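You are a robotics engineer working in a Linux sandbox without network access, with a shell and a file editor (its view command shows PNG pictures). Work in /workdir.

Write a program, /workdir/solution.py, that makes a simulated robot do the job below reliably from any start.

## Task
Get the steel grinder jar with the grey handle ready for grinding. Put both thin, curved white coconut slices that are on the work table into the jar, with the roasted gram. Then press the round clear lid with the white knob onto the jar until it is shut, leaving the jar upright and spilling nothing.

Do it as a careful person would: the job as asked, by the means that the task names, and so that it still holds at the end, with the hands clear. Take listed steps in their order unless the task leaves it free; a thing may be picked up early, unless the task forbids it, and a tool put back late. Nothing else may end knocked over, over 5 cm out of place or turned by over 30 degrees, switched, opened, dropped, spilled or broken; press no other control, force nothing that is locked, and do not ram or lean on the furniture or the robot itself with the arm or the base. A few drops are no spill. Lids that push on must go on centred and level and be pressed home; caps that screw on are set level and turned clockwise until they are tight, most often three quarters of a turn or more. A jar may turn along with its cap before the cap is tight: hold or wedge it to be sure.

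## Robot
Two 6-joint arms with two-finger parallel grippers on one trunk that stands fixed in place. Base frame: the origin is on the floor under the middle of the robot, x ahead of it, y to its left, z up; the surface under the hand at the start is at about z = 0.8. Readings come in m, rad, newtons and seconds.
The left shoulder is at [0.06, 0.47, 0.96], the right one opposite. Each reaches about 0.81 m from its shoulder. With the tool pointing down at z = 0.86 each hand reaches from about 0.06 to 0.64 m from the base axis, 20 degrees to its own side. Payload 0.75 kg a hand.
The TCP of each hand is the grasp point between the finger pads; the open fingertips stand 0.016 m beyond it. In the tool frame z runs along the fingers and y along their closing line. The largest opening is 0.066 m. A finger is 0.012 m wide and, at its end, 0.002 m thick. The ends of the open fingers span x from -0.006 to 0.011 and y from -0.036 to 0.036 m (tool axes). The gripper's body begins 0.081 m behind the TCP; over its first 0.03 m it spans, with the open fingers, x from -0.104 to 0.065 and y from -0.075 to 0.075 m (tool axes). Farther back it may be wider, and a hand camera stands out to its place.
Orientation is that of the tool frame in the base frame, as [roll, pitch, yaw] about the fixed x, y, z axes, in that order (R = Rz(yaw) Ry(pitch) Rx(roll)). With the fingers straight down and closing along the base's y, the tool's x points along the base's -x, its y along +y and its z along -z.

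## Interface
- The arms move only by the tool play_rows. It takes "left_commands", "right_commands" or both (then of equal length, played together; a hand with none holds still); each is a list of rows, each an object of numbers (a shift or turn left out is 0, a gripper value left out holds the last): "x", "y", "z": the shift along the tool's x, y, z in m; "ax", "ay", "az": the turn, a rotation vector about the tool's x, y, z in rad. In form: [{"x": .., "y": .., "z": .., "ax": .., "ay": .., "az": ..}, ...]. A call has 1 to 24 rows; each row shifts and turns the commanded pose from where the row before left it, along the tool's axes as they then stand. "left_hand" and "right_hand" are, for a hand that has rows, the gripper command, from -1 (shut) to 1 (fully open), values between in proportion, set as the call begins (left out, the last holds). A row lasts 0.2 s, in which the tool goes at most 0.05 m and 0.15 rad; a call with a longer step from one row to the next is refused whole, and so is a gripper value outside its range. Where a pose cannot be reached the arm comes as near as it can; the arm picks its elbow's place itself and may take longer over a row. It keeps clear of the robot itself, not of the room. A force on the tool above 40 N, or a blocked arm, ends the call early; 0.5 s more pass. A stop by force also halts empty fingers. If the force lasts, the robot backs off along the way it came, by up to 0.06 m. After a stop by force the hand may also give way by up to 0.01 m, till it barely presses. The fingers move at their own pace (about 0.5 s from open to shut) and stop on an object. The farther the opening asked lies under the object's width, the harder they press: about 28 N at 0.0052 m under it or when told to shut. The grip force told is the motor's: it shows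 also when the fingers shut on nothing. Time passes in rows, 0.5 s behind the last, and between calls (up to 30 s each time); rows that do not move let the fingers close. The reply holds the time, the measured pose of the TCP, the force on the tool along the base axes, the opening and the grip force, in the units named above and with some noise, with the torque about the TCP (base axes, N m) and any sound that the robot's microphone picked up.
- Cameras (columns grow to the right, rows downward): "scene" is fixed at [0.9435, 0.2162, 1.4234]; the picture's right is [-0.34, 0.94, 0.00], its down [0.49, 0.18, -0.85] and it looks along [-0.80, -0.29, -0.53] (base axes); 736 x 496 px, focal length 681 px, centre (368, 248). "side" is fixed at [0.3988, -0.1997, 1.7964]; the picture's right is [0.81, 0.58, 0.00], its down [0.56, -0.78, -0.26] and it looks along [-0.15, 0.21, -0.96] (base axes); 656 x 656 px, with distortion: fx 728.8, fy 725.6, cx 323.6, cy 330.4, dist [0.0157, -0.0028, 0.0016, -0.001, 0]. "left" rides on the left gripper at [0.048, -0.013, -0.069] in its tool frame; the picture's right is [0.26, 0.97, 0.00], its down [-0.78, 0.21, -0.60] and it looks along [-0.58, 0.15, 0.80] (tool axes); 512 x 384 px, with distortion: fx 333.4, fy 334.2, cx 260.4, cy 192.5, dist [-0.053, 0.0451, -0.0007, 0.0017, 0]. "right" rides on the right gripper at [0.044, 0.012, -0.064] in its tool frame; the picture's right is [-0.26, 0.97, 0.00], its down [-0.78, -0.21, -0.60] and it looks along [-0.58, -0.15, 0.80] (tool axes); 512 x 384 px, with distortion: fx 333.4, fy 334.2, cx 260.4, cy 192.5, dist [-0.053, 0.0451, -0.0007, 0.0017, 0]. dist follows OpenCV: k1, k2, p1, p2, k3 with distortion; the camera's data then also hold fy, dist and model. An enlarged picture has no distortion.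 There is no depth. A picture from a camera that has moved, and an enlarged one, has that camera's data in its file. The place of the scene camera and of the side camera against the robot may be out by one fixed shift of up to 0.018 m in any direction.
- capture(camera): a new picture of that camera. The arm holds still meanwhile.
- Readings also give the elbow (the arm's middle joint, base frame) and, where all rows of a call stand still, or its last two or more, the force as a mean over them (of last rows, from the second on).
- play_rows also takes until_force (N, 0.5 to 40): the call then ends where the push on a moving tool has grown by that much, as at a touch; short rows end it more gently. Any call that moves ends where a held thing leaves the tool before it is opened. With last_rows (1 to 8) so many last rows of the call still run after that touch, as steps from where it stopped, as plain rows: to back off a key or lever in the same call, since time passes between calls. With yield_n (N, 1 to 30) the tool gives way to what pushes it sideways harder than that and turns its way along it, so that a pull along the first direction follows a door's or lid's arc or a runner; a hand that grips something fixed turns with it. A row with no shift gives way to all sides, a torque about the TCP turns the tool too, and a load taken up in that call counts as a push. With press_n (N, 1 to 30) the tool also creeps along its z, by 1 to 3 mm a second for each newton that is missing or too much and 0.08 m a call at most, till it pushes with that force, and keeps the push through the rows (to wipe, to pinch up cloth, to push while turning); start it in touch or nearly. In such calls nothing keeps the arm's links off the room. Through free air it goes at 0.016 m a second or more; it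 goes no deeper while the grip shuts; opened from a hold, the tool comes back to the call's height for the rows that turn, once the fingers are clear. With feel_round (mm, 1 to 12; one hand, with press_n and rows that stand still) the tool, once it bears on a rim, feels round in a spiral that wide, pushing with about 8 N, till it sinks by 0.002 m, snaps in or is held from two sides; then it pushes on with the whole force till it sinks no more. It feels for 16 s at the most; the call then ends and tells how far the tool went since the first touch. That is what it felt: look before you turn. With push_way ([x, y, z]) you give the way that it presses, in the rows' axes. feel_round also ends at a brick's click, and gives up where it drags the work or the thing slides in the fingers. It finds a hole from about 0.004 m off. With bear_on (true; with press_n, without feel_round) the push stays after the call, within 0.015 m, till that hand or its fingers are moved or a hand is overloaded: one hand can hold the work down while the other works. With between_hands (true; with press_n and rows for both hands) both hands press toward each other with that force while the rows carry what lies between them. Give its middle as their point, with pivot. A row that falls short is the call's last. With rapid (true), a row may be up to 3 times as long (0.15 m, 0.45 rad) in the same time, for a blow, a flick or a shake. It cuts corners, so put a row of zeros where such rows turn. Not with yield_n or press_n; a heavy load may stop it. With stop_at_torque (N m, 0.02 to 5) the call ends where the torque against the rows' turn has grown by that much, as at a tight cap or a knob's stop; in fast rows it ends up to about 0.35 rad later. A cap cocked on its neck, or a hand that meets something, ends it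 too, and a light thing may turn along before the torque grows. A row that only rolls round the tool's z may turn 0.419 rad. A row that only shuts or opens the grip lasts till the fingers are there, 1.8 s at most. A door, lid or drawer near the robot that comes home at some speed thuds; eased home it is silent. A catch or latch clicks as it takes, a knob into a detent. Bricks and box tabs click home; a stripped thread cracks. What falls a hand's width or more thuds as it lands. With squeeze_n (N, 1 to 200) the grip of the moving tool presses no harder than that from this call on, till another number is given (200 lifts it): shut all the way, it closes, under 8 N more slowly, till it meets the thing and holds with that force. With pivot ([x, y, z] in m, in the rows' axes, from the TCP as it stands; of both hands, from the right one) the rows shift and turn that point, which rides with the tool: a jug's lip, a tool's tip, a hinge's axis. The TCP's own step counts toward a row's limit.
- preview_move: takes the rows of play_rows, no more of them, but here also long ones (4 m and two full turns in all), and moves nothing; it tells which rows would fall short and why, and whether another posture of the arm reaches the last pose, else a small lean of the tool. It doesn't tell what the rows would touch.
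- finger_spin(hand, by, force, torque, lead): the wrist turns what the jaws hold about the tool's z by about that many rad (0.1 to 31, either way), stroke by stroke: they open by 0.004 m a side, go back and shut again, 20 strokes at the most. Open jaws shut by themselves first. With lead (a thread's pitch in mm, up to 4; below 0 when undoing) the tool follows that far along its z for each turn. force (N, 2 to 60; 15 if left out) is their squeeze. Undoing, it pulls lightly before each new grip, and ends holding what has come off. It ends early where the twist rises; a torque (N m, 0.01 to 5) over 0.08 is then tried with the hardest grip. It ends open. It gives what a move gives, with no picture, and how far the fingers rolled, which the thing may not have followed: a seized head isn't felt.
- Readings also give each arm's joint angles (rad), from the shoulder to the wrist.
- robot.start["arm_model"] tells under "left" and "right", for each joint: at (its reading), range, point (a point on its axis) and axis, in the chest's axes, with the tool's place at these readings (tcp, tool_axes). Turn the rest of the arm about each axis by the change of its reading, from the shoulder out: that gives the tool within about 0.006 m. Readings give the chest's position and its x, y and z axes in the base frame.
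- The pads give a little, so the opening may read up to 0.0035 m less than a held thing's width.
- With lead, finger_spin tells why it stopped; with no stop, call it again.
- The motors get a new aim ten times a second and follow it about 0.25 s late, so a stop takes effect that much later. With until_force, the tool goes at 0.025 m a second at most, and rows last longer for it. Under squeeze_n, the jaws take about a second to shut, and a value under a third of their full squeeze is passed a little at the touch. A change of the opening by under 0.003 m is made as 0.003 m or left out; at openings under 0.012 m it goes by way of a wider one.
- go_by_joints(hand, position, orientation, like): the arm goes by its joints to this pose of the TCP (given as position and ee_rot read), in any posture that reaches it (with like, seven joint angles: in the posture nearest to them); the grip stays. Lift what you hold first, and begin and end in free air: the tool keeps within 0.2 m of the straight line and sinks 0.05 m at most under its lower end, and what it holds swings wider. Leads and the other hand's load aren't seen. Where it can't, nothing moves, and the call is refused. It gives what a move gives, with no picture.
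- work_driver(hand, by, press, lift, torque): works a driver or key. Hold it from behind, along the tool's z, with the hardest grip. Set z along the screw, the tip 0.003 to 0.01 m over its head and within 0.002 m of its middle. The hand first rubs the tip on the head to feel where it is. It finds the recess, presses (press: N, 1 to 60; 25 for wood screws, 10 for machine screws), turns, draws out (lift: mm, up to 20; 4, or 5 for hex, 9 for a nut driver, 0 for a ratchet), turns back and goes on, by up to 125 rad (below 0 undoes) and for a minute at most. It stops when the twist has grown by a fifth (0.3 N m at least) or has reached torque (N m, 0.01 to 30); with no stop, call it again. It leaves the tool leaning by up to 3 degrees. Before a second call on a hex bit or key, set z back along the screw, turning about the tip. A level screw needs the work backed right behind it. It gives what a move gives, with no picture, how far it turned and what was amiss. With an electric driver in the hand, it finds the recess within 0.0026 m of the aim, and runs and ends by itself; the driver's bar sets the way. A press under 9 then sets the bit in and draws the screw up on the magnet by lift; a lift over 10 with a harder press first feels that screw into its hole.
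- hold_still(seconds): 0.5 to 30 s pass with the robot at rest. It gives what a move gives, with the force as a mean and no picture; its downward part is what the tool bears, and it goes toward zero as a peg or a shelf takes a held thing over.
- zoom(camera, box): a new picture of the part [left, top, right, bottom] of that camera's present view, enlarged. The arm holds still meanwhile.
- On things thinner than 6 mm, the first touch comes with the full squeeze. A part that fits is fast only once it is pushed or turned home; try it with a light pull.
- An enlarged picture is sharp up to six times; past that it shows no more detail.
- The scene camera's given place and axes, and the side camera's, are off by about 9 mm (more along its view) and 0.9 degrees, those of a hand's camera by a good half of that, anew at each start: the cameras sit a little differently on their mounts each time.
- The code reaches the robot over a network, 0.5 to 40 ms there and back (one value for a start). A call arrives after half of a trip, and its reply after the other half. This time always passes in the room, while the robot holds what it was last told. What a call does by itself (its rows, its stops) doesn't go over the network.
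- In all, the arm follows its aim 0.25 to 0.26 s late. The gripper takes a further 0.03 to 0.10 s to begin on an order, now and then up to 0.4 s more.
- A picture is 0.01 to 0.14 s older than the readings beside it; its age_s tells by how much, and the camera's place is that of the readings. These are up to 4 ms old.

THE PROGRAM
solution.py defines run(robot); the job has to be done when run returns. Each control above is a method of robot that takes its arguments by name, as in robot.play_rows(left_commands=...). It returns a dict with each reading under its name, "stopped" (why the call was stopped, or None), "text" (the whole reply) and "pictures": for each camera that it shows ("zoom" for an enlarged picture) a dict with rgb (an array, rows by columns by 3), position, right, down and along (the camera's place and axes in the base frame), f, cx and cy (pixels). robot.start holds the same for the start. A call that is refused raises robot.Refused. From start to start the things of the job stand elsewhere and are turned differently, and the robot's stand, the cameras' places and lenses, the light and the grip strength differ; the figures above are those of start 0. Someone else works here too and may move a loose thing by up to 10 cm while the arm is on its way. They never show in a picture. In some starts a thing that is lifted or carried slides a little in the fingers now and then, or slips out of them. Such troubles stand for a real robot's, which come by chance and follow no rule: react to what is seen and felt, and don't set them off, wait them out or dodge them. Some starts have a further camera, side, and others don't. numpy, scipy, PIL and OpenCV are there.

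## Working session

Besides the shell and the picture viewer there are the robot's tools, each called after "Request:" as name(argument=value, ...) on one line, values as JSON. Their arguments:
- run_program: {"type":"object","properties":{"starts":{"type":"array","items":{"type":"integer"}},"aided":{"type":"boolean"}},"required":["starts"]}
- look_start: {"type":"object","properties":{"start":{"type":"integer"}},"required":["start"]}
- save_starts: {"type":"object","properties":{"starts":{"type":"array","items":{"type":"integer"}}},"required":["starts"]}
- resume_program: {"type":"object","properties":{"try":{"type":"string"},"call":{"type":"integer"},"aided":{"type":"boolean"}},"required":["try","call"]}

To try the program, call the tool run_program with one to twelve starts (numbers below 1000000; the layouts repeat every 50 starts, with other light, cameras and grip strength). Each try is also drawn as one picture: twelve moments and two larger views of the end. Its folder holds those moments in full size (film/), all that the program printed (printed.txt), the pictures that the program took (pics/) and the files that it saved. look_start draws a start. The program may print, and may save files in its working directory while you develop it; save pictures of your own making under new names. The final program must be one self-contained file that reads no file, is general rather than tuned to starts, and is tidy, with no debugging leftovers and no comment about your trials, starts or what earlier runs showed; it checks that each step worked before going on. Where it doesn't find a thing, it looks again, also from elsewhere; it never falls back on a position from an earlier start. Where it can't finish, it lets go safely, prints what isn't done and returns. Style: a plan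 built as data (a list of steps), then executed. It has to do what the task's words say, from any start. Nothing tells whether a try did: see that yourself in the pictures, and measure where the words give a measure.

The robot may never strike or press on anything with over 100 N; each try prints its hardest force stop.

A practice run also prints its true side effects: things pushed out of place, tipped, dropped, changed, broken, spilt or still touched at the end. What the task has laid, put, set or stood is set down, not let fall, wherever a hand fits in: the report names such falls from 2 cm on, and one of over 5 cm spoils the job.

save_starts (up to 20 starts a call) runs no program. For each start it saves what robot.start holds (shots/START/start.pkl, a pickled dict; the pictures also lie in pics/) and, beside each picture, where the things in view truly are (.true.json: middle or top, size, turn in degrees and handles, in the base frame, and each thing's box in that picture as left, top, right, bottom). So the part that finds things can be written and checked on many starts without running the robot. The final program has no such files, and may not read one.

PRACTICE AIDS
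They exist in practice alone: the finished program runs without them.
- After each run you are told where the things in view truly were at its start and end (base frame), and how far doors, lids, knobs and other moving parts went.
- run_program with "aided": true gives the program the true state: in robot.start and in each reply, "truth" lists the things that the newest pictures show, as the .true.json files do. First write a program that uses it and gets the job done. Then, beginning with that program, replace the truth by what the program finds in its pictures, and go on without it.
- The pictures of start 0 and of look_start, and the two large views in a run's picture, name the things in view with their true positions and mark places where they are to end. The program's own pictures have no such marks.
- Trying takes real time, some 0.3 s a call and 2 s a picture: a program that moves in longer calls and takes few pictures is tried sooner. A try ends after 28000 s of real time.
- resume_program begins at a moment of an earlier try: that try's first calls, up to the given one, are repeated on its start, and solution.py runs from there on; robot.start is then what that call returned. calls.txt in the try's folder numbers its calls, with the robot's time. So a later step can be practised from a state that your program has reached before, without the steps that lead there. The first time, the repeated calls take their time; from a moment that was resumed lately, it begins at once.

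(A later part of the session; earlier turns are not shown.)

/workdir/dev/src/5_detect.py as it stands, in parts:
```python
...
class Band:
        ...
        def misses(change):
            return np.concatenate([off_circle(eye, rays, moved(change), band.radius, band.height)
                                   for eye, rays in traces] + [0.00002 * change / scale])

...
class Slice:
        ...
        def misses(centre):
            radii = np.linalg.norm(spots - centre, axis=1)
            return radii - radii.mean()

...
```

```bash
cd /workdir && cat dev/src/4_calib.py dev/src/5_detect.py
```

```text
# ------------------------------------------------------------------------------- calibration

def find_mount(arm, views):
    """Shifts the camera's mount so that the open fingertips lie where the pictures show them."""
    grey = cv2.resize(np.mean([view.rgb.mean(-1) for view in views], 0), None, fx=4, fy=4)
    dark, light = np.percentile(grey, 10), np.percentile(grey[:len(grey) // 2], 30)
    mask = cv2.morphologyEx((grey < 0.55 * dark + 0.45 * light).astype(np.uint8), cv2.MORPH_OPEN, np.ones((5, 5)))
    labels, count = ndimage.label(mask)
    fingers = np.argsort(np.bincount(labels.ravel())[1:])[-2:] + 1
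    if count < 2:
        raise Trouble(f"the {arm.name} camera does not show its fingers")
    blobs = [(np.argwhere(labels == label)[:, ::-1] + 0.5) / 4 - 0.5 for label in fingers]
    blobs.sort(key=lambda blob: blob[:, 0].mean())
    rays, corners = [], []
    for side, blob in zip((-1, 1), blobs):
        tip = blob[np.argmax(blob @ [-side * 0.6, -0.8])]
        ray = arm.mount[:3, :3] @ views[0].rays(tip[None])[0]
        rays.append(np.cross(np.eye(3), ray / np.linalg.norm(ray)))
        corners.append(rays[-1] @ [FINGER_SECTIONS[0][2], side * views[0].opening / 2, FINGERTIP[2]])
    position = np.linalg.lstsq(np.vstack(rays), np.concatenate(corners), rcond=None)[0]
    if np.linalg.norm(position - arm.told_mount[:3, 3]) > 0.03:
        raise Trouble(f"the {arm.name} camera does not show its fingertips")
    arm.mount = frame(arm.mount[:3, :3], position)


@dataclass
class Grain:
    """The marks in the table's grain that one picture shows."""
    rays: np.ndarray
    looks: np.ndarray

    @classmethod
    def of(cls, view):
        grid = Grid.around(view.pose[:2, 3] + 0.6 * view.pose[:2, 2] * (view.pose[2, 3] - TABLE),
                           min(0.35, 1.3 * (view.pose[2, 3] - TABLE)), 0.001)
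        rgb, seen = view.from_above(grid, TABLE)
        grey = rgb.mean(-1)
        level = masked_blur(grey, seen, 10)
        detail = np.clip(128 + 250 * seen * (grey - level) / (level + 10), 0, 255).astype(np.uint8)
        sift = cv2.SIFT_create(2000, contrastThreshold=0.02)
        marks = sift.detect(detail, cv2.erode(seen.astype(np.uint8), np.ones((9, 9))))
        marks = list({mark.pt: mark for mark in marks}.values())
        if not marks:
            return cls(np.zeros((0, 3)), np.zeros((0, 128), np.float32))
        for mark in marks:
            mark.angle = 0.0
        marks, looks = sift.compute(detail, marks)
        spots = grid.xy([np.array(mark.pt) - 0.25 for mark in marks])
        return cls(view.rays(view.pixels(np.c_[spots, np.full(len(spots), TABLE)])), looks)


def on_table(camera, rays):
    """Where rays meet the table, and how that changes with a shift and a turn of the camera."""
    rays = rays @ camera[:3, :3].T
    reach = rays * ((TABLE - camera[2, 3]) / rays[:, 2:])
    slide = np.eye(3)[:2] - (rays[:, :2] / rays[:, 2:])[:, :, None] * UP
    swing = np.cross(np.eye(3), reach[:, None, :]).transpose(0, 2, 1)
    return camera[:2, 3] + reach[:, :2], np.concatenate([slide, slide @ swing], 2)


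def match_grain(spots, looks, other_spots, other_looks, radius):
    """The index pairs of marks that look alike and lie within `radius` of each other."""
    if min(len(spots), len(other_spots)) < 12:
        return np.zeros((2, 0), int)
    near = cKDTree(spots).sparse_distance_matrix(cKDTree(other_spots), radius, output_type="ndarray")
    likeness = np.zeros((len(spots), len(other_spots)), np.float32)
    likeness[near["i"], near["j"]] = (looks @ other_looks.T)[near["i"], near["j"]] / 512 ** 2
    first = np.flatnonzero(likeness.max(1) > 0.85)
    second = likeness[first].argmax(1)
    if len(first) < 12:
        return np.zeros((2, 0), int)
    agree = cv2.findHomography(spots[first] * 1000, other_spots[second] * 1000, cv2.RANSAC, 1.5)[1].ravel() > 0
    return np.array([first, second])[:, agree & (agree.sum() >= 20)]


class TableMap:
    """The table's grain, by which the arms are calibrated and later pictures are placed."""

    WOBBLE = np.repeat([0.001, 0.0015], 3)      # of a single picture about the arm's model
    NOISE = 0.0006

    def __init__(self, shots):
        """Fits the errors of the arms so that all `shots`, (arm, view) each, agree on the grain."""
        grains = [Grain.of(view) for _, view in shots]
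        spots = [on_table(view.pose, grain.rays)[0] for (_, view), grain in zip(shots, grains)]
        links = []
        for i in range(len(shots)):
            for j in range(i):
                pairs = match_grain(spots[i], grains[i].looks, spots[j], grains[j].looks, 0.08)
                pairs = pairs[:, ::pairs.shape[1] // 80 + 1]
                if pairs.size:
                    links.append(((i, grains[i].rays[pairs[0]]), (j, grains[j].rays[pairs[1]])))
        self.links = len(links)
        self.adjust(shots, links)
        self.spots = np.vstack([on_table(view.pose, grain.rays)[0] for (_, view), grain in zip(shots, grains)])
        self.looks = np.vstack([grain.looks for grain in grains])

    def adjust(self, shots, links):
        arms = list(dict.fromkeys(arm for arm, _ in shots))
        each = len(Arm.ERROR_SPREAD)
        spread = np.r_[np.tile(Arm.ERROR_SPREAD, len(arms)), np.tile(self.WOBBLE, len(shots))]
        values = np.zeros(len(spread))
        for tolerance in (100, 30, 10, 4, 2, 2, 2, None):
            slopes = []
            for index, (arm, view) in enumerate(shots):
                own = each * arms.index(arm) + np.arange(each)
                wobble = each * len(arms) + 6 * index + np.arange(6)
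                arm.errors = values[own]
                arm.locate(view)
                slope = np.zeros((6, len(values)))
                for column, errors in zip(own, arm.errors + 1e-5 * np.eye(each)):
                    slope[:, column] = gap(view.pose, arm.modelled(view.joints, errors) @ arm.camera_mount(errors)) / 1e-5
                slope[:, wobble] = np.eye(6)
                slopes.append(slope)
                self.shift(view, values[wobble])
            if tolerance is None:
                break
            normal, pull = np.diag(spread ** -2), -values / spread ** 2
            self.misses = []
            for (i, rays), (j, other_rays) in links:
                here, by_here = on_table(shots[i][1].pose, rays)
                there, by_there = on_table(shots[j][1].pose, other_rays)
                miss = (here - there) / self.NOISE
                self.misses.append(np.median(np.linalg.norm(miss, axis=1)))
                weight = np.repeat(1 / (1 + (miss ** 2).sum(1) / tolerance ** 2), 2)
                local = np.concatenate([by_here, -by_there], 2).reshape(-1, 12) / self.NOISE
                both = np.vstack([slopes[i], slopes[j]])
                normal += both.T @ (local.T * weight @ local) @ both
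                pull -= both.T @ (local.T @ (weight * miss.ravel()))
            values = values + np.linalg.solve(normal, pull)
        self.values = values

    @staticmethod
    def shift(view, change):
        motion = nudge(change, view.pose[:3, 3].copy())
        view.pose, view.hand = motion @ view.pose, motion @ view.hand

    def settle(self, view):
        """Moves a new picture the little that makes it fit the grain; tells whether it could."""
        grain = Grain.of(view)
        spots = on_table(view.pose, grain.rays)[0]
        if len(spots) < 12:
            return False
        near = np.flatnonzero(cKDTree(spots).query(self.spots, distance_upper_bound=0.01)[0] < 0.01)
        first, second = match_grain(spots, grain.looks, self.spots[near], self.looks[near], 0.01)
        self.matched = len(first)
        if not len(first):
            return False
        noise = self.NOISE * max(1.0, np.sqrt(len(first) / 80))

        def misses(change):
            camera = nudge(change, view.pose[:3, 3]) @ view.pose
            miss = on_table(camera, grain.rays[first])[0] - self.spots[near[second]]
            return np.r_[miss.ravel() / noise, change / (1.5 * self.WOBBLE)]

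        self.shift(view, least_squares(misses, np.zeros(6), x_scale=self.WOBBLE).x)
        return True


# ---------------------------------------------------------------------------- finding things

def whiteness(rgb):
    return np.log(rgb[..., 1] + rgb[..., 2] + 20)


def blueness(rgb):
    return np.log((rgb[..., 2] + 12) / (rgb[..., 0] + 12))


@dataclass(frozen=True)
class Band:
    """A level ring on a round thing that stands out from what lies on both sides of it."""
    radius: float
    height: float       # over the thing's foot
    width: float
    shade: object       # what it has more of than its surroundings
    contrast: float     # the least that counts


JAR_RIM = Band(0.0565, 0.1022, 0.004, blueness, 0.08)
LID_RING = Band(0.0541, 0.0087, 0.0096, whiteness, 0.12)


def search_band(views, band, grid, foot=TABLE):
    """The best place on the grid for a band's middle, and the share of its edges that show there."""
    pad = int((band.radius + band.width) / grid.step) + 2
    wide = Grid(tuple(np.add(grid.box, np.array([-1, -1, 1, 1]) * pad * grid.step)), grid.step)
    votes = np.zeros((3,) + wide.size[::-1], np.float32)
    for view in views:
        rgb, seen = view.from_above(wide, foot + band.height)
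        shade = cv2.GaussianBlur(band.shade(rgb), (0, 0), 0.7)
        slope = np.array(np.gradient(shade)[::-1])
        votes[:2] += seen * slope / (np.hypot(*slope) + band.contrast / 5)
        votes[2] += seen
    offsets = np.stack(np.meshgrid(*[np.arange(-pad, pad + 1) * grid.step] * 2))
    radii = np.hypot(*offsets) + 1e-9
    inner, outer = (np.exp(-((radii - band.radius - side * band.width / 2) / grid.step) ** 2) for side in (-1, 1))
    total = (inner + outer).sum()
    agree = sum(cv2.filter2D(votes[axis], -1, (inner - outer) * offsets[axis] / radii / total) for axis in (0, 1))
    shown = cv2.filter2D(votes[2], -1, (inner + outer) / total)
    score = (agree / np.maximum(shown + 0.1, min(0.5 * len(views), 1.5)))[pad:-pad, pad:-pad]
    best = np.unravel_index(score.argmax(), score.shape)
    return grid.xy(best[::-1]), float(score[best])


def trace_band(view, band, pose, span):
    """The rays to the middle line of a band, looked for within `span` of where `pose` puts it."""
    step = 0.0002
    half = round(band.width / 2 / step)
    flank = min(half, 10)
    reach = round(span / step) + half + flank
    outward = direction(np.linspace(0, 2 * np.pi, 180, endpoint=False))
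    radii = band.radius + step * np.arange(-reach, reach + 1)
    pixels = view.pixels(place(pose, outward[:, None] * radii[:, None] + UP * band.height)).astype(np.float32)
    shade = band.shade(cv2.remap(cv2.GaussianBlur(view.rgb, (0, 0), 0.7), pixels, None, cv2.INTER_LINEAR))
    clear = cv2.remap(view.clear, pixels, None, cv2.INTER_NEAREST).all(1)
    shade = ndimage.uniform_filter1d(shade, 3, 0, mode="wrap")
    rise = ndimage.correlate1d(shade, np.r_[-np.ones(flank), 0, np.ones(flank)] / flank, 1)
    up, down = rise[:, flank:-flank - 2 * half], -rise[:, flank + 2 * half:-flank]
    best = np.sqrt(np.maximum(up, 0) * np.maximum(down, 0)).argmax(1)
    rows = np.arange(len(best))
    good = clear & (np.minimum(up, down)[rows, best] > band.contrast) & (best > 0) & (best < up.shape[1] - 1)
    return view.rays(pixels[rows, best + half + flank][good]) @ view.pose[:3, :3].T


def off_circle(eye, rays, pose, radius, height):
    """How far outside a circle of a thing the rays pass."""
    eye, rays = place(np.linalg.inv(pose), eye), rays @ pose[:3, :3]
    return np.linalg.norm(eye[:2] + rays[:, :2] * (height - eye[2]) / rays[:, 2:], axis=1) - radius


def fit_band(views, band, pose, free=2, spans=(0.005, 0.002)):
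    """The pose of a band's thing, refined from `pose`; None if it isn't there.

    Of x, y, z and the two tilts, the first `free` may change.
    """
    scale = np.array([0.001, 0.001, 0.001, 0.02, 0.02])[:free]
    for span in spans:
        traces = [(view.pose[:3, 3], trace_band(view, band, pose, span)) for view in views]
        if sum(len(rays) for _, rays in traces) < 45:
            return None

        def moved(change):
            return nudge(np.r_[change, np.zeros(6 - free)], pose[:3, 3]) @ pose

        def misses(change):
            return np.concatenate([off_circle(eye, rays, moved(change), band.radius, band.height)
                                   for eye, rays in traces] + [0.00002 * change / scale])

        fit = least_squares(misses, np.zeros(free), loss="cauchy", f_scale=0.0004, x_scale=scale)
        pose = moved(fit.x)
    return pose if (np.abs(fit.fun[:-free]) < 0.0008).sum() >= 45 else None


def find_standing(views, band, grid, foot=TABLE, free=2):
    centre, score = search_band(views, band, grid, foot)
    return fit_band(views, band, frame(position=[*centre, foot]), free) if score > 0.2 else None


def cylinder(*sections):
    """Corner points round the z axis, from (radius, height) pairs."""
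    outward = direction(np.linspace(0, 2 * np.pi, 24, endpoint=False))
    return np.vstack([outward * radius + UP * height for radius, height in sections])


def box(xs, ys, zs):
    return np.array([(x, y, z) for x in xs for y in ys for z in zs])


GRAM = TABLE + 0.054        # the top of the gram in the jar
SPINDLE = TABLE + 0.063     # the top of the spindle in its middle
SEAT = 0.0995               # of the lid's foot over the jar's, before it is pressed home
JAR_BODY = cylinder((0.066, 0.0), (0.066, 0.014), (0.059, 0.104))
JAR_HANDLE = box((0.05, 0.124), (-0.014, 0.014), (0.0, 0.113))
LID_BODY = cylinder((0.06, 0.0), (0.06, 0.01), (0.016, 0.047))


def find_jar(views, grid):
    """The pose of the jar's foot, with x toward its handle, or None."""
    jar = find_standing(views, JAR_RIM, grid)
    if jar is None:
        return None
    angles = np.radians(np.arange(0, 360, 2))
    top = direction(angles)[:, None] * np.linspace(0.066, 0.1, 12)[:, None] + jar[:3, 3] + UP * 0.111
    pale, count = np.zeros(len(angles)), np.zeros(len(angles))
    for view in views:
        pixels = view.pixels(top).astype(np.float32)
        clear = cv2.remap(view.clear, pixels, None, cv2.INTER_NEAREST)
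        rgb = cv2.remap(view.rgb, pixels, None, cv2.INTER_LINEAR)
        table = view.rgb[view.clear > 0]
        grey = np.minimum(blueness(rgb) - np.median(blueness(table)), whiteness(rgb) - np.median(whiteness(table)))
        pale += (np.clip(grey, -0.1, 0.2) * clear).mean(1)
        count += clear.mean(1)
    pale = ndimage.gaussian_filter1d(pale / (count + 0.2), 2, mode="wrap")
    return frame(turn(UP * angles[pale.argmax()]), jar[:3, 3])


def paleness(views, grid, height, hidden=()):
    """How much paler than its surroundings each place is; views with glare on it count less."""
    total, weights = np.zeros((2,) + grid.size[::-1])
    for view in views:
        clear = view.clear
        for body in hidden:
            clear = clear & view.without(body, 0.006)
        rgb, seen = view.from_above(grid, height, clear)
        if seen.any():
            shade = cv2.GaussianBlur(whiteness(rgb), (0, 0), 0.0008 / grid.step)
            shade = np.where(seen, shade, masked_blur(shade, seen, 0.008 / grid.step))
            coarse = cv2.resize(shade, None, fx=grid.step / 0.003, fy=grid.step / 0.003, interpolation=cv2.INTER_AREA)
            around = cv2.resize(ndimage.median_filter(coarse, 13), grid.size)
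            weight = seen * np.exp(-3 * (around - np.median(around[seen])).clip(-0.5, 1.5))
            total, weights = total + weight * (shade - around), weights + weight
    return total / np.maximum(weights, 1e-6)


@dataclass
class Slice:
    """A coconut slice on the table, as an arc."""
    centre: np.ndarray
    radius: float
    facing: float       # the angle from the arc's centre to its middle
    length: float
    width: float
    paleness: float

    @classmethod
    def through(cls, spots, pale):
        """The arc that fits these spots best."""
        mean = spots.mean(0)
        along, across = np.linalg.svd(spots - mean, full_matrices=False)[2]
        bend = np.polyfit((spots - mean) @ along, (spots - mean) @ across, 2)[0]

        def misses(centre):
            radii = np.linalg.norm(spots - centre, axis=1)
            return radii - radii.mean()

        centre = least_squares(misses, mean + 0.03 * np.sign(bend) * across, x_scale=0.01, max_nfev=30).x
        arms = (spots - centre) @ [1, 1j]
        facing, radius = np.angle(arms.mean()), np.abs(arms).mean()
        angles = np.angle(arms * np.exp(-1j * facing))
        return cls(centre, radius, facing, np.sqrt(12) * radius * angles.std(), np.sqrt(12) * np.abs(arms).std(), pale)

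    def at(self, way):
        """The point so far along the arc from its middle, and the arc's heading there."""
        angle = self.facing + way / self.radius
        return np.r_[self.centre, TABLE] + self.radius * direction(angle), angle + np.pi / 2

    @property
    def middle(self):
        return self.at(0.0)[0]

    @property
    def line(self):
        return np.array([self.at(way)[0] for way in np.linspace(-0.5, 0.5, 13) * self.length])


def blobs(mask, grid, least, most):
    """The connected parts of a mask whose area lies between these limits."""
    count, labels, stats, _ = cv2.connectedComponentsWithStats(
        cv2.morphologyEx(mask.astype(np.uint8), cv2.MORPH_OPEN, np.ones((3, 3))))
    return [np.nonzero(labels == label) for label in range(1, count)
            if least < stats[label, cv2.CC_STAT_AREA] * grid.step ** 2 < most]


def find_slices(views, grid, hidden):
    """The pale, thin, curved things that lie by themselves on the table, the palest first."""
    pale = paleness(views, grid, TABLE + 0.004, hidden)
    found = []
    for level in (0.35, 0.25, 0.5, 0.18):
        for blob in blobs(pale > level, grid, 200e-6, 750e-6):
            arc = Slice.through(grid.xy(np.transpose(blob[::-1])), float(np.median(pale[blob])))
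            solid = len(blob[0]) * grid.step ** 2 > 0.75 * arc.length * arc.width
            shaped = 0.012 < arc.radius < 0.058 and 0.038 < arc.length < 0.068 and 0.0045 < arc.width < 0.012
            if solid and shaped and all(apart(arc.middle, old.middle) > 0.008 for old in found):
                distance = cKDTree(arc.line[:, :2]).query(grid.points(), distance_upper_bound=0.022)[0]
                unrest = np.median(np.abs(pale[(distance > 0.009) & (distance < 0.022)]))
                if arc.paleness > max(0.33, 3.5 * unrest):
                    found.append(arc)
    return sorted(found, key=lambda arc: -arc.paleness)


def shows_slice(view, arc):
    """Whether a picture from close by still shows something pale where a slice was."""
    pixels = view.pixels(arc.line[2:-2] + UP * 0.004).astype(np.float32)
    clear = cv2.remap(view.clear, pixels[None], None, cv2.INTER_NEAREST)[0] > 0
    shade = whiteness(cv2.remap(view.rgb, pixels[None], None, cv2.INTER_LINEAR))[0]
    table = np.percentile(whiteness(view.rgb[view.clear > 0]), 30)
    return not clear.any() or np.percentile(shade[clear], 25) > table + 0.25


def slices_in_jar(view, jar):
    """How many slices lie on the gram, and the spots that they cover, in the jar's frame."""
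    grid = Grid.around(jar[:2, 3], 0.056, 0.0005)
    rgb, seen = view.from_above(grid, GRAM + 0.004)
    offsets = grid.points() - jar[:2, 3]
    radii = np.linalg.norm(offsets, axis=-1)
    seen &= (radii < 0.048) & (radii > 0.009)
    shade = cv2.GaussianBlur(blueness(rgb) + 0.3 * whiteness(rgb), (0, 0), 1.5)
    slope = least_squares(lambda plane: (shade - offsets @ plane[:2] - plane[2])[seen][::7], np.zeros(3), loss="soft_l1",
                          f_scale=0.05).x
    shade = np.where(seen, shade - offsets @ slope[:2] - slope[2], 0).astype(np.float32)
    bars = np.zeros_like(shade)
    for angle in np.linspace(0, np.pi, 12, endpoint=False):
        end = np.round(14 * direction(angle)[:2]).astype(int)
        bar = cv2.line(np.zeros((33, 33), np.uint8), (16 - end).tolist(), (16 + end).tolist(), 1, 3)
        bars = np.maximum(bars, cv2.morphologyEx(shade, cv2.MORPH_OPEN, bar))
    parts = blobs(bars > 0.17, grid, 100e-6, 1.0)
    count = sum(1 + (len(part[0]) * grid.step ** 2 > 560e-6) for part in parts)
    spots = np.vstack([np.zeros((0, 2))] + [grid.xy(np.transpose(part[::-1])[::10]) for part in parts])
    return count, place(np.linalg.inv(jar), np.c_[spots, np.full(len(spots), GRAM)])
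```

```bash
cd /workdir && cat dev/src/6_plan.py dev/dbg.py dev/vl.py dev/sm.sh dev/lg.sh; ls runs | tail -30
```

```text
# ------------------------------------------------------------------------ choosing hand poses

PITCHES = np.radians([0, -10, 10, -20, 20, -30, 30])
HEADINGS = np.radians(np.arange(0, 360, 15))
NO_POINTS = np.zeros((0, 3))
SLICE_OPENING = 0.022
LID_OPENING = 0.055
KNOB = np.array([0.0, 0.0, 0.045])      # where the TCP grips the lid, from the lid's foot
ROOM = 0.006                            # the least that the hand keeps from the things


@dataclass(frozen=True)
class Option:
    """A pose of the hand for some purpose; the more awkward, the more it costs."""
    cost: float
    pose: np.ndarray
    pitch: float = 0.0
    opening: float = OPEN


@dataclass(frozen=True)
class Load:
    """A thing in the fingers."""
    pitch: float
    foot: np.ndarray        # the point that it stands on, in the tool frame
    points: np.ndarray      # its outline, in the tool frame


@lru_cache
def hand_surface(opening):
    """Points all over the fingers, the camera and the gripper's body."""
    sections = [finger_corners(side, opening).reshape(-1, 4, 3) for side in (-1, 1)]
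    fingers = [np.linspace(finger[:-1], finger[1:], 6).reshape(-1, 3) for finger in sections]
    parts = [box(np.linspace(back, front, 8), np.linspace(-half, half, round(half / 0.005)), (z, z - 0.015, z - 0.03))
             for back, front, half, z in HAND_PARTS]
    return np.vstack(fingers + parts)


def clearance(points, jar, lid=None):
    """The least distance from these points to the jar and the lid."""
    def over(sideways, upward):
        return np.hypot(np.maximum(sideways, 0), np.maximum(upward, 0)).min()

    x, y, z = place(np.linalg.inv(jar), points).T
    radius = np.hypot(x, y)
    least = min(over(np.abs(radius - 0.056) - 0.004, z - 0.104), over(radius - 0.066, z - 0.04),
                over(np.maximum(np.abs(x - 0.089) - 0.036, np.abs(y) - 0.016), z - 0.113))
    if lid is not None:
        x, y, z = place(np.linalg.inv(lid), points).T
        least = min(least, over(np.hypot(x, y) - 0.06, z - 0.02), over(np.hypot(x, y) - 0.016, z - 0.047))
    return least


def slice_grasps(arc):
    """Grasps across a slice. It is so thin that only upright fingers, their tips on the table, can lift it."""
    for way, flip, skew in product((0.0, -0.005, 0.005, -0.01, 0.01), (0.0, np.pi), np.radians([0, -10, 10, -20, 20])):
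        point, heading = arc.at(way)
        pose = hand_pose(point, heading + flip + skew, point=FINGERTIP)
        yield Option(150 * abs(way) + 6 * abs(skew), pose, 0.0, SLICE_OPENING)


def drag_grasps(arc):
    """Leaning grasps, across a slice or from end to end, by which it can be dragged."""
    middle, along = arc.at(0.0)
    chord = (arc.line[0] + arc.line[-1]) / 2
    for pitch, flip, skew in product(PITCHES, (0.0, np.pi), np.radians([0, -12, 12])):
        corner = FINGERTIP + [0.003 * np.sign(pitch), 0.0, 0.0]
        lift, cost = UP * 0.002 * abs(np.sin(pitch)), 5 * abs(pitch) + 8 * abs(skew)
        yield Option(cost, hand_pose(middle + lift, along + flip + skew, pitch, point=corner), pitch, SLICE_OPENING)
        yield Option(cost + 1, hand_pose(chord + lift, along + np.pi / 2 + flip + skew, pitch, point=corner), pitch)


def slice_drops(jar, outline, taken):
    """Poses that hold a slice just over the gram, if possible beside the spindle and the `taken` spots."""
    taken = cKDTree(place(jar, np.vstack([taken, np.zeros(3)]))[:, :2])
    lowest = np.vstack([outline] + [finger_corners(side, SLICE_OPENING)[:4] for side in (-1, 1)])
    for heading, ahead, aside in product(HEADINGS, (0.0, -0.008, 0.008), (0.0, -0.012, 0.012, -0.02, 0.02)):
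        point = jar[:3, 3] + ahead * direction(heading) + aside * direction(heading + np.pi / 2)
        distances = taken.query(place(hand_pose(point, heading, point=FINGERTIP), outline)[:, :2])[0]
        overlap = np.mean(np.clip(1.5 - distances / 0.011, 0, 1))
        for pitch, roll in product(PITCHES, np.radians([0, 10, 18] if aside else [0]) * np.sign(aside)):
            pose = hand_pose(point, heading, pitch, roll, FINGERTIP)
            x, y, z = (place(pose, lowest) - jar[:3, 3]).T
            height = np.max(np.where(np.hypot(x, y) < 0.012, SPINDLE, GRAM) - TABLE + 0.007 - z)
            cost = 4 * abs(pitch) + 3 * abs(roll) + 6 * overlap
            yield Option(cost, shifted(pose, UP * height), pitch, SLICE_OPENING)


def knob_grasps(lid, pitches):
    """Grasps on the knob of a lid at this pose; leaning toward the camera spoils its view."""
    for heading, pitch in product(HEADINGS, pitches):
        pose = lid @ hand_pose(KNOB, heading, pitch, point=(0.002, 0.0, 0.0))
        yield Option(3 * abs(pitch) + 10 * max(pitch, 0), pose, pitch, LID_OPENING)


def viewpoints(target, distance, slant, pitch):
    """Poses from which the hand's camera sees a target at this distance and slant from above."""
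    for heading in HEADINGS:
        eye = target + distance * (UP * np.cos(slant) - direction(heading) * np.sin(slant))
        yield Option(distance * 10 + slant * 5, hand_pose(eye, heading, pitch, point=CAMERA), pitch)


def cheapest(arm, options, jar, lid=None, load=NO_POINTS):
    """The cheapest option that an arm can come down to clear of jar and lid, or None."""
    twist, ranked = arm.twist(arm.pose), []
    for option in options:
        stretch = np.linalg.norm(arm.wrist(option.pose) + UP * 0.02)
        if stretch < WRIST_REACH - 0.003 and abs(arm.twist(option.pose)) < 2.9:
            strain = 40 * max(stretch - 0.565, 0) + 0.2 * abs(arm.twist(option.pose) - twist)
            ranked.append(replace(option, cost=option.cost + strain))
    best = None
    for option in sorted(ranked, key=lambda option: option.cost):
        if best and option.cost >= best.cost:
            break
        body = np.vstack([hand_surface(option.opening), load])
        if clearance(place(option.pose, body), jar, lid) > ROOM:
            way = arm.way_up(option.pose)
            room = clearance(np.vstack([place(pose, body) for pose in way]), jar, lid)
            cost = option.cost + 400 * max(0.013 - room, 0)
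            if room > ROOM and (not best or cost < best.cost):
                if arm.joints_for(way[0]) is not None and arm.joints_for(way[-1]) is not None:
                    best = replace(option, cost=cost)
    return best


# ==== dev wrapper
import pickle, time
np.set_printoptions(linewidth=200, suppress=True, precision=4)
_LOG=open('log.txt','w'); _V=[]; _ST={'truth':None,'last':{},'t':0}
def _log(*a): print('%6.1f #%d'%(_ST['t'],_ST.get('n',0)),*a,file=_LOG,flush=True)
def _mm(x): return (np.asarray(x)*1e3).round(1)
def _wrap(cls,name,post):
    f=getattr(cls,name) if cls else globals()[name]
    def g(*a,**k):
        t=time.process_time()
        try: r=f(*a,**k)
        except Trouble as e: _log('!!',name,e); raise
        post(r,time.process_time()-t,*a,**k); return r
    if cls: setattr(cls,name,g)
    else: globals()[name]=g
def _truth(rep):
    for t in rep.get('truth') or []:
        if t['name'] in('coconut slice','jar spindle','grinder jar lid'):
            k=t['name']+str(t.get('size',[0])[0] if t['name']=='coconut slice' else ''); c=np.array(t['centre']); o=_ST['last'].get(k)
            if o is None or np.abs(o[0]-c).max()>0.0009 or o[1]!=t.get('tilt'):
                _ST['last'][k]=(c,t.get('tilt')); _log('      truth',k,c,t.get('tilt'),t.get('yaw'))
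def _note(r,dt,arm,rep):
    _ST['t']=rep['t']; ex=[l for l in rep['text'].split('\n') if not l.startswith(('left','right','chest','t:','stops so far','stopped'))]
    _log('    ',arm.name[0],_mm(arm.pose[:3,3]),'F',arm.force,'w',arm.opening,'g',rep[arm.name+'_finger_force'],rep.get('stopped') or '',ex or ''); _truth(rep)
_wrap(Arm,'note',_note)
def _look(v,dt,job,arm,points=None):
    v.truth=dict(_ST['last']); _V.append(v); _log('look',len(_V)-1,arm.name,'' if points is None else 'zoom %.1f'%(v.lens[0,0]/333),'matched',getattr(job.table,'matched',None),'touch',_mm(gap(arm.modelled(arm.joints,arm.errors),arm.pose)))
_wrap(Job,'look',_look)

_wrap(Job,'calibrate',lambda r,dt,job:(_V.extend(r),_log('calib %.1fs'%dt,job.table.links,np.round(np.percentile(job.table.misses,[50,100]),2))))
_wrap(Job,'survey',lambda r,dt,job:_log('survey %.1fs'%dt,'jar',_mm(job.jar[:2,3]),round(np.degrees(np.arctan2(job.jar[1,0],job.jar[0,0]))),'lid',_mm(job.lid[:3,3]),[(_mm(a.middle[:2]).tolist(),_mm([a.radius,a.length,a.width]).tolist(),round(a.paleness,2)) for a in job.slices]))
_wrap(Job,'choose_pick',lambda r,dt,job,*a:_log('pick none') if r[0] is None else _log('pick %.1fs'%dt,'open',r[1].opening,r[0].name,_mm(r[1].pose[:3,3]),'pitch',round(np.degrees(r[1].pitch)),'roll',round(np.degrees(r[1].pose[2,1])),'twist %.1f cost %.1f'%(r[0].twist(r[1].pose),r[1].cost)))
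_wrap(Job,'bring',lambda r,dt,job,arm,*a:_log('bring %.1fs'%dt,None if r is None else (_mm(r[:3,3]-job.jar[:3,3]),'pitch',round(-np.degrees(np.arcsin(r[2,0]))),'roll',round(np.degrees(r[2,1])),'twist %.1f'%arm.twist(r))))
_wrap(Job,'check_jar',lambda r,dt,job,*a:_log('jar',r,_mm(job.jar[:2,3])))
_wrap(Job,'count_slices',lambda r,dt,job:_log('count',r,len(job.taken)*2.5))
_wrap(Job,'held_lid',lambda r,dt,job,arm:_log('held lid',_mm(r[:3,3]-job.jar[:3,3]),np.degrees(r[:2,2]).round(2),'in hand',_mm(job.lid_in_hand[:3,3]),np.degrees(job.lid_in_hand[:2,2]).round(2)))
_wrap(Job,'press',lambda r,dt,job,arm:_log('pressed',job.snapped,arm.force))
_wrap(Job,'seat_lid',lambda r,dt,job,arm:_log('seated',r))
_wrap(Job,'drag_slice',lambda r,dt,job,arc:_log('dragged'))
_wrap(Job,'shut_on',lambda r,dt,job,arm,*a:_log('shut on',arm.opening,arm.squeeze))
_wrap(Job,'set_down',lambda r,dt,job,arm:_log('set down'))
_wrap(Arm,'lower',lambda r,dt,arm,p,*a:_log('lowered',_mm(gap(p,arm.pose))))
_wrap(None,'shows_slice',lambda r,dt,*a:_log('shows',r))
_wrap(None,'fit_band',lambda r,dt,v,b,p,free=2,*a:_log('  fit',len(v),'jar' if b is JAR_RIM else 'lid',free,None if r is None else (_mm(r[:3,3]),np.degrees(r[:2,2]).round(2))))
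_sij=slices_in_jar
def slices_in_jar(view,jar):
    n,sp=_sij(view,jar); view.jar=jar
    t=sum(1 for k,(c,_) in _ST['last'].items() if k.startswith('coconut') and apart(c,jar[:3,3])<0.055 and 0.85<c[2]<0.9)
    view.count=t if _ST['last'] else None
    _log('in jar: seen',n,'true',view.count,'WRONG' if _ST['last'] and n!=t else '')
    return (t if _ST['last'] and _TRUE_COUNT else n),sp
_TRUE_COUNT=False; _KEEP=True
_run=run
_REPLAY=None   # (run, call)
class _Proxy:
    def __init__(self,robot):
        self._r=robot; self.Refused=robot.Refused; self.start=robot.start; self.queue=[]
        if _REPLAY:
            D=pickle.load(open(f'/workdir/runs/{_REPLAY[0]}/replies.pkl','rb')); self.start=D[0]; self.queue=D[1:_REPLAY[1]+1]
        self.rec=[self.start]
    def __getattr__(self,name):
        def call(**k):
            r=self.queue.pop(0) if self.queue else getattr(self._r,name)(**k)
            self.rec.append(r); _ST['n']=len(self.rec)-1
            if name in('capture','zoom'): _truth(r)
            return r
        return call
def run(robot):
    robot=_Proxy(robot); t0=time.time()
    try: _run(robot)
    finally:
        _log('real time',time.time()-t0,time.strftime('%H:%M:%S'))
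        if _KEEP: pickle.dump(robot.rec,open('replies.pkl','wb'))
        pickle.dump(dict(survey=[],extra=[dict(v.__dict__,rgb=v.rgb.astype('u1')) for v in _V],truth=robot.start.get('truth')),open('views.pkl','wb'))
import sys,glob,pickle; sys.path.insert(0,'/workdir/dev')
src=''.join(open(f).read() for f in sorted(glob.glob('/workdir/dev/src/*.py')))
exec(compile(src,'src','exec'))
from mont import grid as mgrid, save, truth
np.set_printoptions(linewidth=200,suppress=True,precision=4)
def mk(d):
    v=View.__new__(View); v.__dict__.update(d); v.rgb=v.rgb.astype('f4'); return v
def loadv(run):
    D=pickle.load(open(f'/workdir/runs/{run}/views.pkl','rb'))
    return [mk(d) for d in D['survey']],[mk(d) for d in D['extra']],D['truth']
def u8(a): return np.ascontiguousarray(np.clip(a,0,255).astype('u1'))
def draw(im,v,pts,col=(255,0,0),sc=1):
    for u in v.pixels(pts):
        if abs(u).max()<5000: cv2.circle(im,tuple(np.round((u+0.5)*sc-0.5).astype(int).tolist()),0,col,-1)
def circ(c,r,z,n=120): return direction(np.linspace(0,2*np.pi,n,endpoint=False))*r+[c[0],c[1],z]
#!/bin/bash
for r in "$@"; do echo == $r; grep "shut on\|!!\|pick\|dragged\|set down\|seated\|pressed\|WRONG\|survey\|bring\|jar False" /workdir/runs/$r/log.txt | sed "s/array//g" | cut -c1-190; python3 /workdir/dev/speck.py $r | sed 's/([^)]*, [2-5][0-9]),\? \?//g'; done
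#!/bin/bash
# lg.sh RUN FROM TO : log lines between two calls
awk -v a=$2 -v b=$3 '{n=substr($2,2)+0} n>=a&&n<=b' /workdir/runs/$1/log.txt | grep -v " look \|  fit " | sed "s/\['stops so far.*//" | cut -c1-150
033_start0
033_start10
033_start11
033_start12
033_start13
033_start14
033_start18
033_start3
033_start5
033_start6
033_start8
033_start9
034_start0
034_start11
034_start12
034_start13
034_start18
034_start3
034_start5
034_start6
034_start8
034_start9
035_start0
035_start11
035_start13
035_start18
035_start3
035_start6
035_start8
035_start9
```

```bash
cd /workdir
cat dev/e14.py; cat /tmp/r3.py; cat dev/sub.py; cat dev/speck.py
```

```text
import random, json
def _tr(name):
    return [v for k,v in _ST['last'].items() if k.startswith(name)][0]
_OUT=open('res.jsonl','w')
def _lower(arm,pose,most):
    stalls,free=0,True; step=0.003
    while (left:=arm.pose[2,3]-pose[2,3])>step/4 and stalls<(most if left<0.0028 else 3):
        way=min(left,max(step,left-4*step))
        arm.move(shifted(pose,UP*(left-way)),0.012)
        gone=left-(arm.pose[2,3]-pose[2,3]); stalls=stalls+1 if gone<0.0004 else 0
    return left
def _exp(robot):
    job=Job(robot); rnd=random.Random(int(robot.start['left_position'][0]*1e6)+2)
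    job.survey()
    for i,arc in enumerate(job.slices):
        name='coconut slice0.05' if arc.radius>0.027 else 'coconut slice0.04'
        arm,g=job.choose_pick(list(slice_grasps(arc)),lambda g:(),job.lid)
        if arm is None: continue
        job.other(arm).park(); arm.rise(); arm.grip(g.opening); arm.travel(g.pose); way=arm.way_up(g.pose)
        arm.move(way[3],0.02); arm.move(arm.raised(g.pose,0.028),0.02); job.look(arm)
        t0=_ST['t']; c0=_tr(name)[0]
        while _ST['t']<t0+420:
            L=rnd.choice(['one','ease','fz']); P=shifted(g.pose,np.r_[(_tr(name)[0]-c0)[:2],-0.002])
            try:
                if L=='one': left=_lower(arm,P,1)
                else:
                    left=arm.lower(P); arm.ease()
                    if L=='fz' and arm.force[2]<2.5: arm.play([shifted(arm.command,-UP*min((3.5-arm.force[2])/900,0.008))]*2)
            except Trouble as e: print('lower',str(e)[:80]); arm.move(arm.raised(g.pose,0.012),0.012); continue
            z=P[2,3]+left
            for rep in range(2):
                sq=rnd.choice([5,7,7.9,9]); start=rnd.choice([0.022,0.015]); c=rnd.choice([0,0,0.0055 if name[-1]=='4' else 0.0035])
                R=dict(n=_ST['n'],kind=name[-1],L=L,sq=sq,start=start,c=c,rep=rep,left=left)
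                try:
                    arm.grip(start); R['fz']=arm.force[2]; R['w0']=arm.opening; R['z0']=arm.pose[2,3]-z; t=_ST['t']
                    arm.grip(c,sq)
                except Trouble as e: R['err']='force' if 'limit' in str(e) else 'left'
                R.update(w=arm.opening,g=arm.squeeze,z1=arm.pose[2,3]-z,tilt=_tr(name)[1],dt=_ST['t']-t)
                print(json.dumps(R),file=_OUT,flush=True)
                if 'err' in R: break
            try: arm.grip(0.022)
            except Trouble: pass
            arm.move(arm.raised(g.pose,0.012),0.012)
        arm.rise()
_run=_exp
_KEEP=False
import json,glob,sys,collections,numpy as np
A=[dict(json.loads(l),s=f.split('/')[1].split('start')[1]) for f in sorted(glob.glob('runs/%s_start*/res.jsonl'%sys.argv[1])) for l in open(f)]
def show(key):
    C=collections.defaultdict(list)
    for R in A: C[key(R)].append(R)
    for k in sorted(C):
        v=C[k]; ok=[R for R in v if 0.004<R['w']<0.0115]; g=np.array([R['g'] for R in ok]+[np.nan]*(not ok))
        print(k,'n',len(v),'miss',sum(R['w']<=0.004 for R in v),'stall',sum(R['w']>=0.0115 for R in v),'err',sum('err' in R for R in v),'g',np.percentile(g,[0,10,50,90,100]).round(0),'>9: %.2f >17: %.2f'%((g>9).mean(),(g>17).mean()),'z1 90%% %.1f'%np.percentile([R['z1']*1e3 for R in v],90))
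    print()
show(lambda R:(R['sq'],R['c']>0,R['start']))
show(lambda R:(R['L'],R['rep']))
show(lambda R:(R['kind'],R['c']>0))
show(lambda R:int(np.clip(R.get('fz',0)//3,-2,5)*3))
for s in sorted({R['s'] for R in A}): print(s,[(R['kind'],R['g'],round(R['w']*1e3,1)) for R in sorted([R for R in A if R['s']==s],key=lambda R:-R['g'])[:4]])
def sub(f,a,b):
    f='/workdir/dev/src/'+f if '/' not in f else f
    s=open(f).read(); assert s.count(a)==1,(f,a[:70],s.count(a)); open(f,'w').write(s.replace(a,b))
def between(f,a,b,new):
    f='/workdir/dev/src/'+f if '/' not in f else f
    s=open(f).read(); i=s.index(a); j=s.index(b,i); open(f,'w').write(s[:i]+new+s[j:])
import sys,glob,cv2,numpy as np
def specks(run):
    fs=sorted(glob.glob(f'/workdir/runs/{run}/film/*.png'))
    a,b=(cv2.imread(f).astype('f4') for f in (fs[0],fs[-1]))
    d=cv2.GaussianBlur((b-a)[...,1],(0,0),0.8)
    top=cv2.morphologyEx(d,cv2.MORPH_TOPHAT,np.ones((7,7)))
    busy=cv2.blur(np.abs(cv2.medianBlur(d,5)),(15,15))
    m=(top>22)&(d>22)&(busy<5)
    n,l,st,c=cv2.connectedComponentsWithStats(m.astype('u1'))
    return [(c[i].round().astype(int).tolist(),int(st[i,4]),int(top[l==i].max())) for i in range(1,n)],fs[-1]
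if __name__=='__main__':
    for r in sys.argv[1:]: print(r,specks(r)[0])
```

```bash
cd /workdir && cat > /tmp/r4.py <<'E'
import json,glob,sys,collections,numpy as np
A=[dict(json.loads(l),s=f.split('/')[1].split('start')[1]) for f in sorted(glob.glob('runs/035_start*/res.jsonl')) for l in open(f)]
A=[R for R in A if 'fz' in R and R['rep']==0]
for s in sorted({R['s'] for R in A}):
  for k in '45':
    v=[R for R in A if R['s']==s and R['kind']==k]
    print(s,k,' '.join('%s%.0f/%.1f/%.1f%s'%(R['L'][0],R['fz'],R['left']*1e3-2,R['z0']*1e3,'M' if R['w']<=.004 else 'S' if R['w']>=.0115 else '') for R in sorted(v,key=lambda R:R['fz'])))
E
python3 /tmp/r4.py
```

```text
0 4 e-8/1.7/3.7M e-4/-0.2/0.2 e-3/-0.2/0.2 f2/-0.2/1.1 f2/-0.1/0.4 f4/-0.3/-0.0 f4/-0.5/0.2 f5/-0.1/0.3 f6/1.9/-0.1M f6/-0.1/0.0S o10/-0.1/0.0S o10/-0.1/-0.1S f11/-0.2/0.0S o14/1.7/-0.1 o16/2.1/-0.1M o16/-0.2/0.0S o17/1.4/0.0M o17/1.5/-0.0M o19/-0.2/0.2S o22/-0.1/-0.2S
0 5 e-6/0.0/1.5M e-2/-0.1/0.1 f0/0.0/0.0 f1/-0.2/0.1M e1/-0.3/0.4 e1/-0.2/0.0 f2/-0.3/0.4 o2/0.6/0.0 f2/-0.3/0.3 o3/0.1/0.1 f4/0.0/0.0 o5/0.2/-0.2 o6/-0.1/-0.0 f7/-0.1/-0.1 f7/-0.3/0.1 o8/-0.2/-0.0 o9/0.0/-0.1 o10/-0.1/-0.0S o11/-0.2/-0.0S o14/-0.1/-0.0S o15/-0.3/0.0S
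11 4 e-6/-0.9/0.5M e-5/-0.8/0.6 e-4/-0.8/0.3 e-4/-1.0/0.6 e-4/-0.9/0.4 e-4/-0.9/0.5M e-3/-0.8/1.1 e-3/-1.0/-0.0 e-2/-0.9/0.3 e-2/-0.9/-0.1 e0/-1.1/0.1 f1/-0.8/0.0 f2/-0.9/0.9 f4/-0.9/0.1 f4/-1.2/0.3 f4/-0.8/-0.2 f5/-0.9/0.0 f6/-0.7/-0.2 o6/-0.9/-0.0 o6/-1.0/-0.0 f6/-1.0/-0.1 o11/-0.9/0.0
11 5 e-2/-0.9/0.1 e-2/-0.9/0.0 e0/-0.9/1.2 e1/-0.8/0.0 f3/-0.8/-0.1 f3/-0.9/0.0 e5/-0.8/-0.1 f5/-0.9/0.1 f5/-1.0/0.0 o8/-0.8/0.0 f8/-1.0/-0.0 o9/-0.9/0.0S o10/-0.7/-0.2 o11/-0.8/-0.0 o11/-0.9/0.0S f11/-0.9/0.3 o12/-0.9/0.0S o12/-0.7/-0.0S o13/-1.0/-0.0S o14/-0.7/-0.2S o14/-0.6/-0.1S
13 4 e-4/-0.8/0.5 e-4/-1.1/1.2 e-2/-1.4/0.3 e-2/-1.2/1.0 e-2/-1.3/0.2 f-1/-1.2/0.7 f-0/-1.2/0.4 f0/-0.9/0.0 f0/-1.3/0.8 f0/-1.2/0.3 o0/-1.1/0.1 f1/-1.2/0.4 f1/-1.3/0.3 o1/-0.1/0.2 f2/-1.3/0.2 f2/-0.9/2.7 f3/-1.3/0.3 o4/-1.0/-0.1 o6/-1.3/0.0 o6/-1.2/0.0 o12/-1.2/-0.1
13 5 e-5/-0.4/0.8M e-4/-0.2/0.5 e-4/-0.3/0.4 e-3/-0.4/1.3 e-3/-0.5/0.4 e-2/-0.5/1.6 e-2/-0.3/0.4 f1/-0.7/0.5 f2/-0.4/1.0 f2/-0.6/0.9 f3/-0.3/0.2 f3/-0.4/0.2 f4/-0.4/0.7 f5/-0.4/0.2 f5/-0.3/0.3 f5/-0.2/0.0 o6/-0.1/0.0 f7/-0.3/0.1 f9/-0.4/0.3 o10/-0.3/0.0 o11/-0.2/-0.0
18 4 e-6/-0.6/-0.0 e-3/-0.8/0.2 e-1/-0.8/0.1 f1/-0.7/0.1 f2/-0.9/0.4 f2/-0.9/1.1 f2/-1.0/0.0 f3/-0.8/0.1 o3/-0.8/0.1 f4/-0.7/-0.4 o4/-0.8/0.0 f4/-1.0/-0.1 o4/-0.8/0.0 o5/-0.7/-0.1 o5/-0.9/0.0 f6/-0.5/-0.3 f6/-0.7/-0.3 o6/-0.7/-0.1 f7/-1.0/0.1 f9/-0.8/-0.2 o9/-1.0/-0.0 o11/-0.7/-0.2 o11/-0.8/0.0
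18 5 e-4/-0.6/0.1 e-2/-0.6/1.1 e-1/-0.7/0.4 e1/-0.7/0.3 f3/-0.7/0.0 f5/-0.5/-0.0 o7/-0.7/-0.1 f9/-0.7/0.1S o9/-0.7/0.0S o10/-0.8/0.2 o11/-0.7/-0.0 o11/-0.5/-0.0 o12/-0.6/-0.0 o12/-0.7/0.0S o13/-0.5/-0.0S o14/-0.6/0.0S o15/-0.7/-0.0S o15/-0.8/-0.1S o18/-0.9/-0.0
3 4 e-4/-0.6/0.2M e-3/-0.5/-0.1 e-3/-0.5/0.2 e-3/-0.4/-0.2 e-2/-0.4/-0.1 e-2/-0.3/-0.1 e-2/-0.5/0.1 e-1/-0.4/-0.1 f1/-0.5/0.0 f2/-0.6/-0.1 f2/-0.5/-0.0 f2/-0.6/0.0 o3/-0.5/0.0 o4/-0.6/0.1 f4/-0.6/0.1 o6/-0.6/0.0 o6/-0.3/-0.0 o6/-0.5/-0.1 f6/-0.3/-0.3 o7/-0.5/-0.1 o8/-0.7/0.2 o8/-0.5/0.1
3 5 e-5/-0.6/0.6 e-5/-0.7/0.9 e-4/-0.5/2.4M e-4/-0.8/3.8M e-4/-0.6/0.8 e-3/-0.5/-0.2 e-2/-0.6/0.8 e-2/-0.7/0.1 e-1/-0.3/-0.3 f-0/-0.6/0.5 f0/-0.5/0.4 f0/-0.6/0.0 f0/-0.5/2.3M f1/-0.7/0.4 f1/-0.5/1.0 o2/-0.6/0.0 f2/-0.7/0.1 f2/-0.7/-0.0 e4/-0.3/-0.1 o8/-0.5/-0.1 o9/-0.6/-0.2
6 4 
6 5 o-4/-0.5/0.5 e-4/-0.6/0.5 e-3/-0.7/0.3M e-3/-0.5/0.4 e-3/-0.5/0.3 f-0/-0.3/-0.1 f0/-0.6/4.7 f1/4.9/1.3M f2/-0.6/0.2 e2/-0.4/-0.1M o3/-0.1/-0.2M e4/-0.6/-0.0 o5/-0.5/0.1 f5/-0.3/0.1 f7/-0.6/0.1S o9/-0.5/0.0S o11/-0.6/0.0S o15/-0.5/-0.1S o27/4.1/-0.2S
8 4 e-5/-1.3/0.5 e-5/-1.2/1.9 e-4/-1.4/0.7 e-4/-1.3/0.7 o-3/-1.4/0.1 e-3/-1.3/0.1 f-3/-1.3/0.2 e-3/-1.2/0.2 e-2/-1.3/1.4M e-2/-1.3/0.1 f-0/-1.2/0.6 f0/-1.3/0.0 f1/-1.4/0.6 e1/-1.3/0.1 f2/-1.3/0.2 f4/-1.2/-0.2 o5/-1.1/0.0 o5/-1.2/-0.0 o6/-1.4/-0.0 o7/-1.2/0.0 o8/-1.2/0.1 o9/-1.5/0.0 o16/-1.1/-0.0S
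8 5 e-5/-1.3/1.0 e-5/-1.2/0.2 e-4/-1.0/1.5 e-4/-1.4/0.0 e-3/-1.3/-0.1 e-3/-1.5/0.5 f0/-1.3/3.1 e1/-1.4/0.1 f1/-1.2/0.2 f1/-1.3/0.1 f1/-1.3/0.4 o2/-1.2/0.1 f2/-1.3/-0.2 o2/-1.0/-0.3 f3/-1.4/0.3 f3/-1.3/-0.0 f3/-1.3/0.3 f4/-1.3/0.2 e4/-1.1/-0.1 o4/0.4/-0.3 o8/-1.2/-0.1S o12/-1.2/-0.0S
9 4 e-5/-0.4/0.6 e-5/-0.4/0.6M e-4/-0.3/0.1 e-4/-0.3/0.5 e-3/-0.5/0.5 e-2/-0.2/0.1 e-2/-0.6/0.2 e-2/-0.4/0.2 e0/-0.4/0.3 f1/-0.2/0.3 f2/-0.2/-0.1 f2/-0.5/0.4 e3/-0.1/-0.0 f4/-0.1/-0.1 f4/-0.1/0.1 e4/-0.3/0.1 f5/-0.3/-0.1 f8/-0.4/0.1S o12/-0.1/0.0 o13/-0.5/0.1S o18/-0.2/-0.4S
9 5 o-6/-0.1/0.5 e-5/-0.1/0.5 o-4/-0.2/0.3 e-3/-0.1/0.3 e-2/-0.3/0.5 e-1/-0.1/0.1 o-0/-0.0/-0.0 e0/-0.0/1.2M f0/-0.2/3.2M f1/-0.0/1.3 o2/-0.2/-0.0 o2/0.4/0.1 o3/0.1/-0.1 f3/-0.2/0.8 o4/-0.0/-0.1 o4/-0.2/0.2 o5/0.1/-0.2 e5/-0.3/0.2 o7/-0.2/0.1 o8/-0.3/0.0 o9/-0.2/0.0 o11/-0.2/0.0 o13/-0.4/0.1
```

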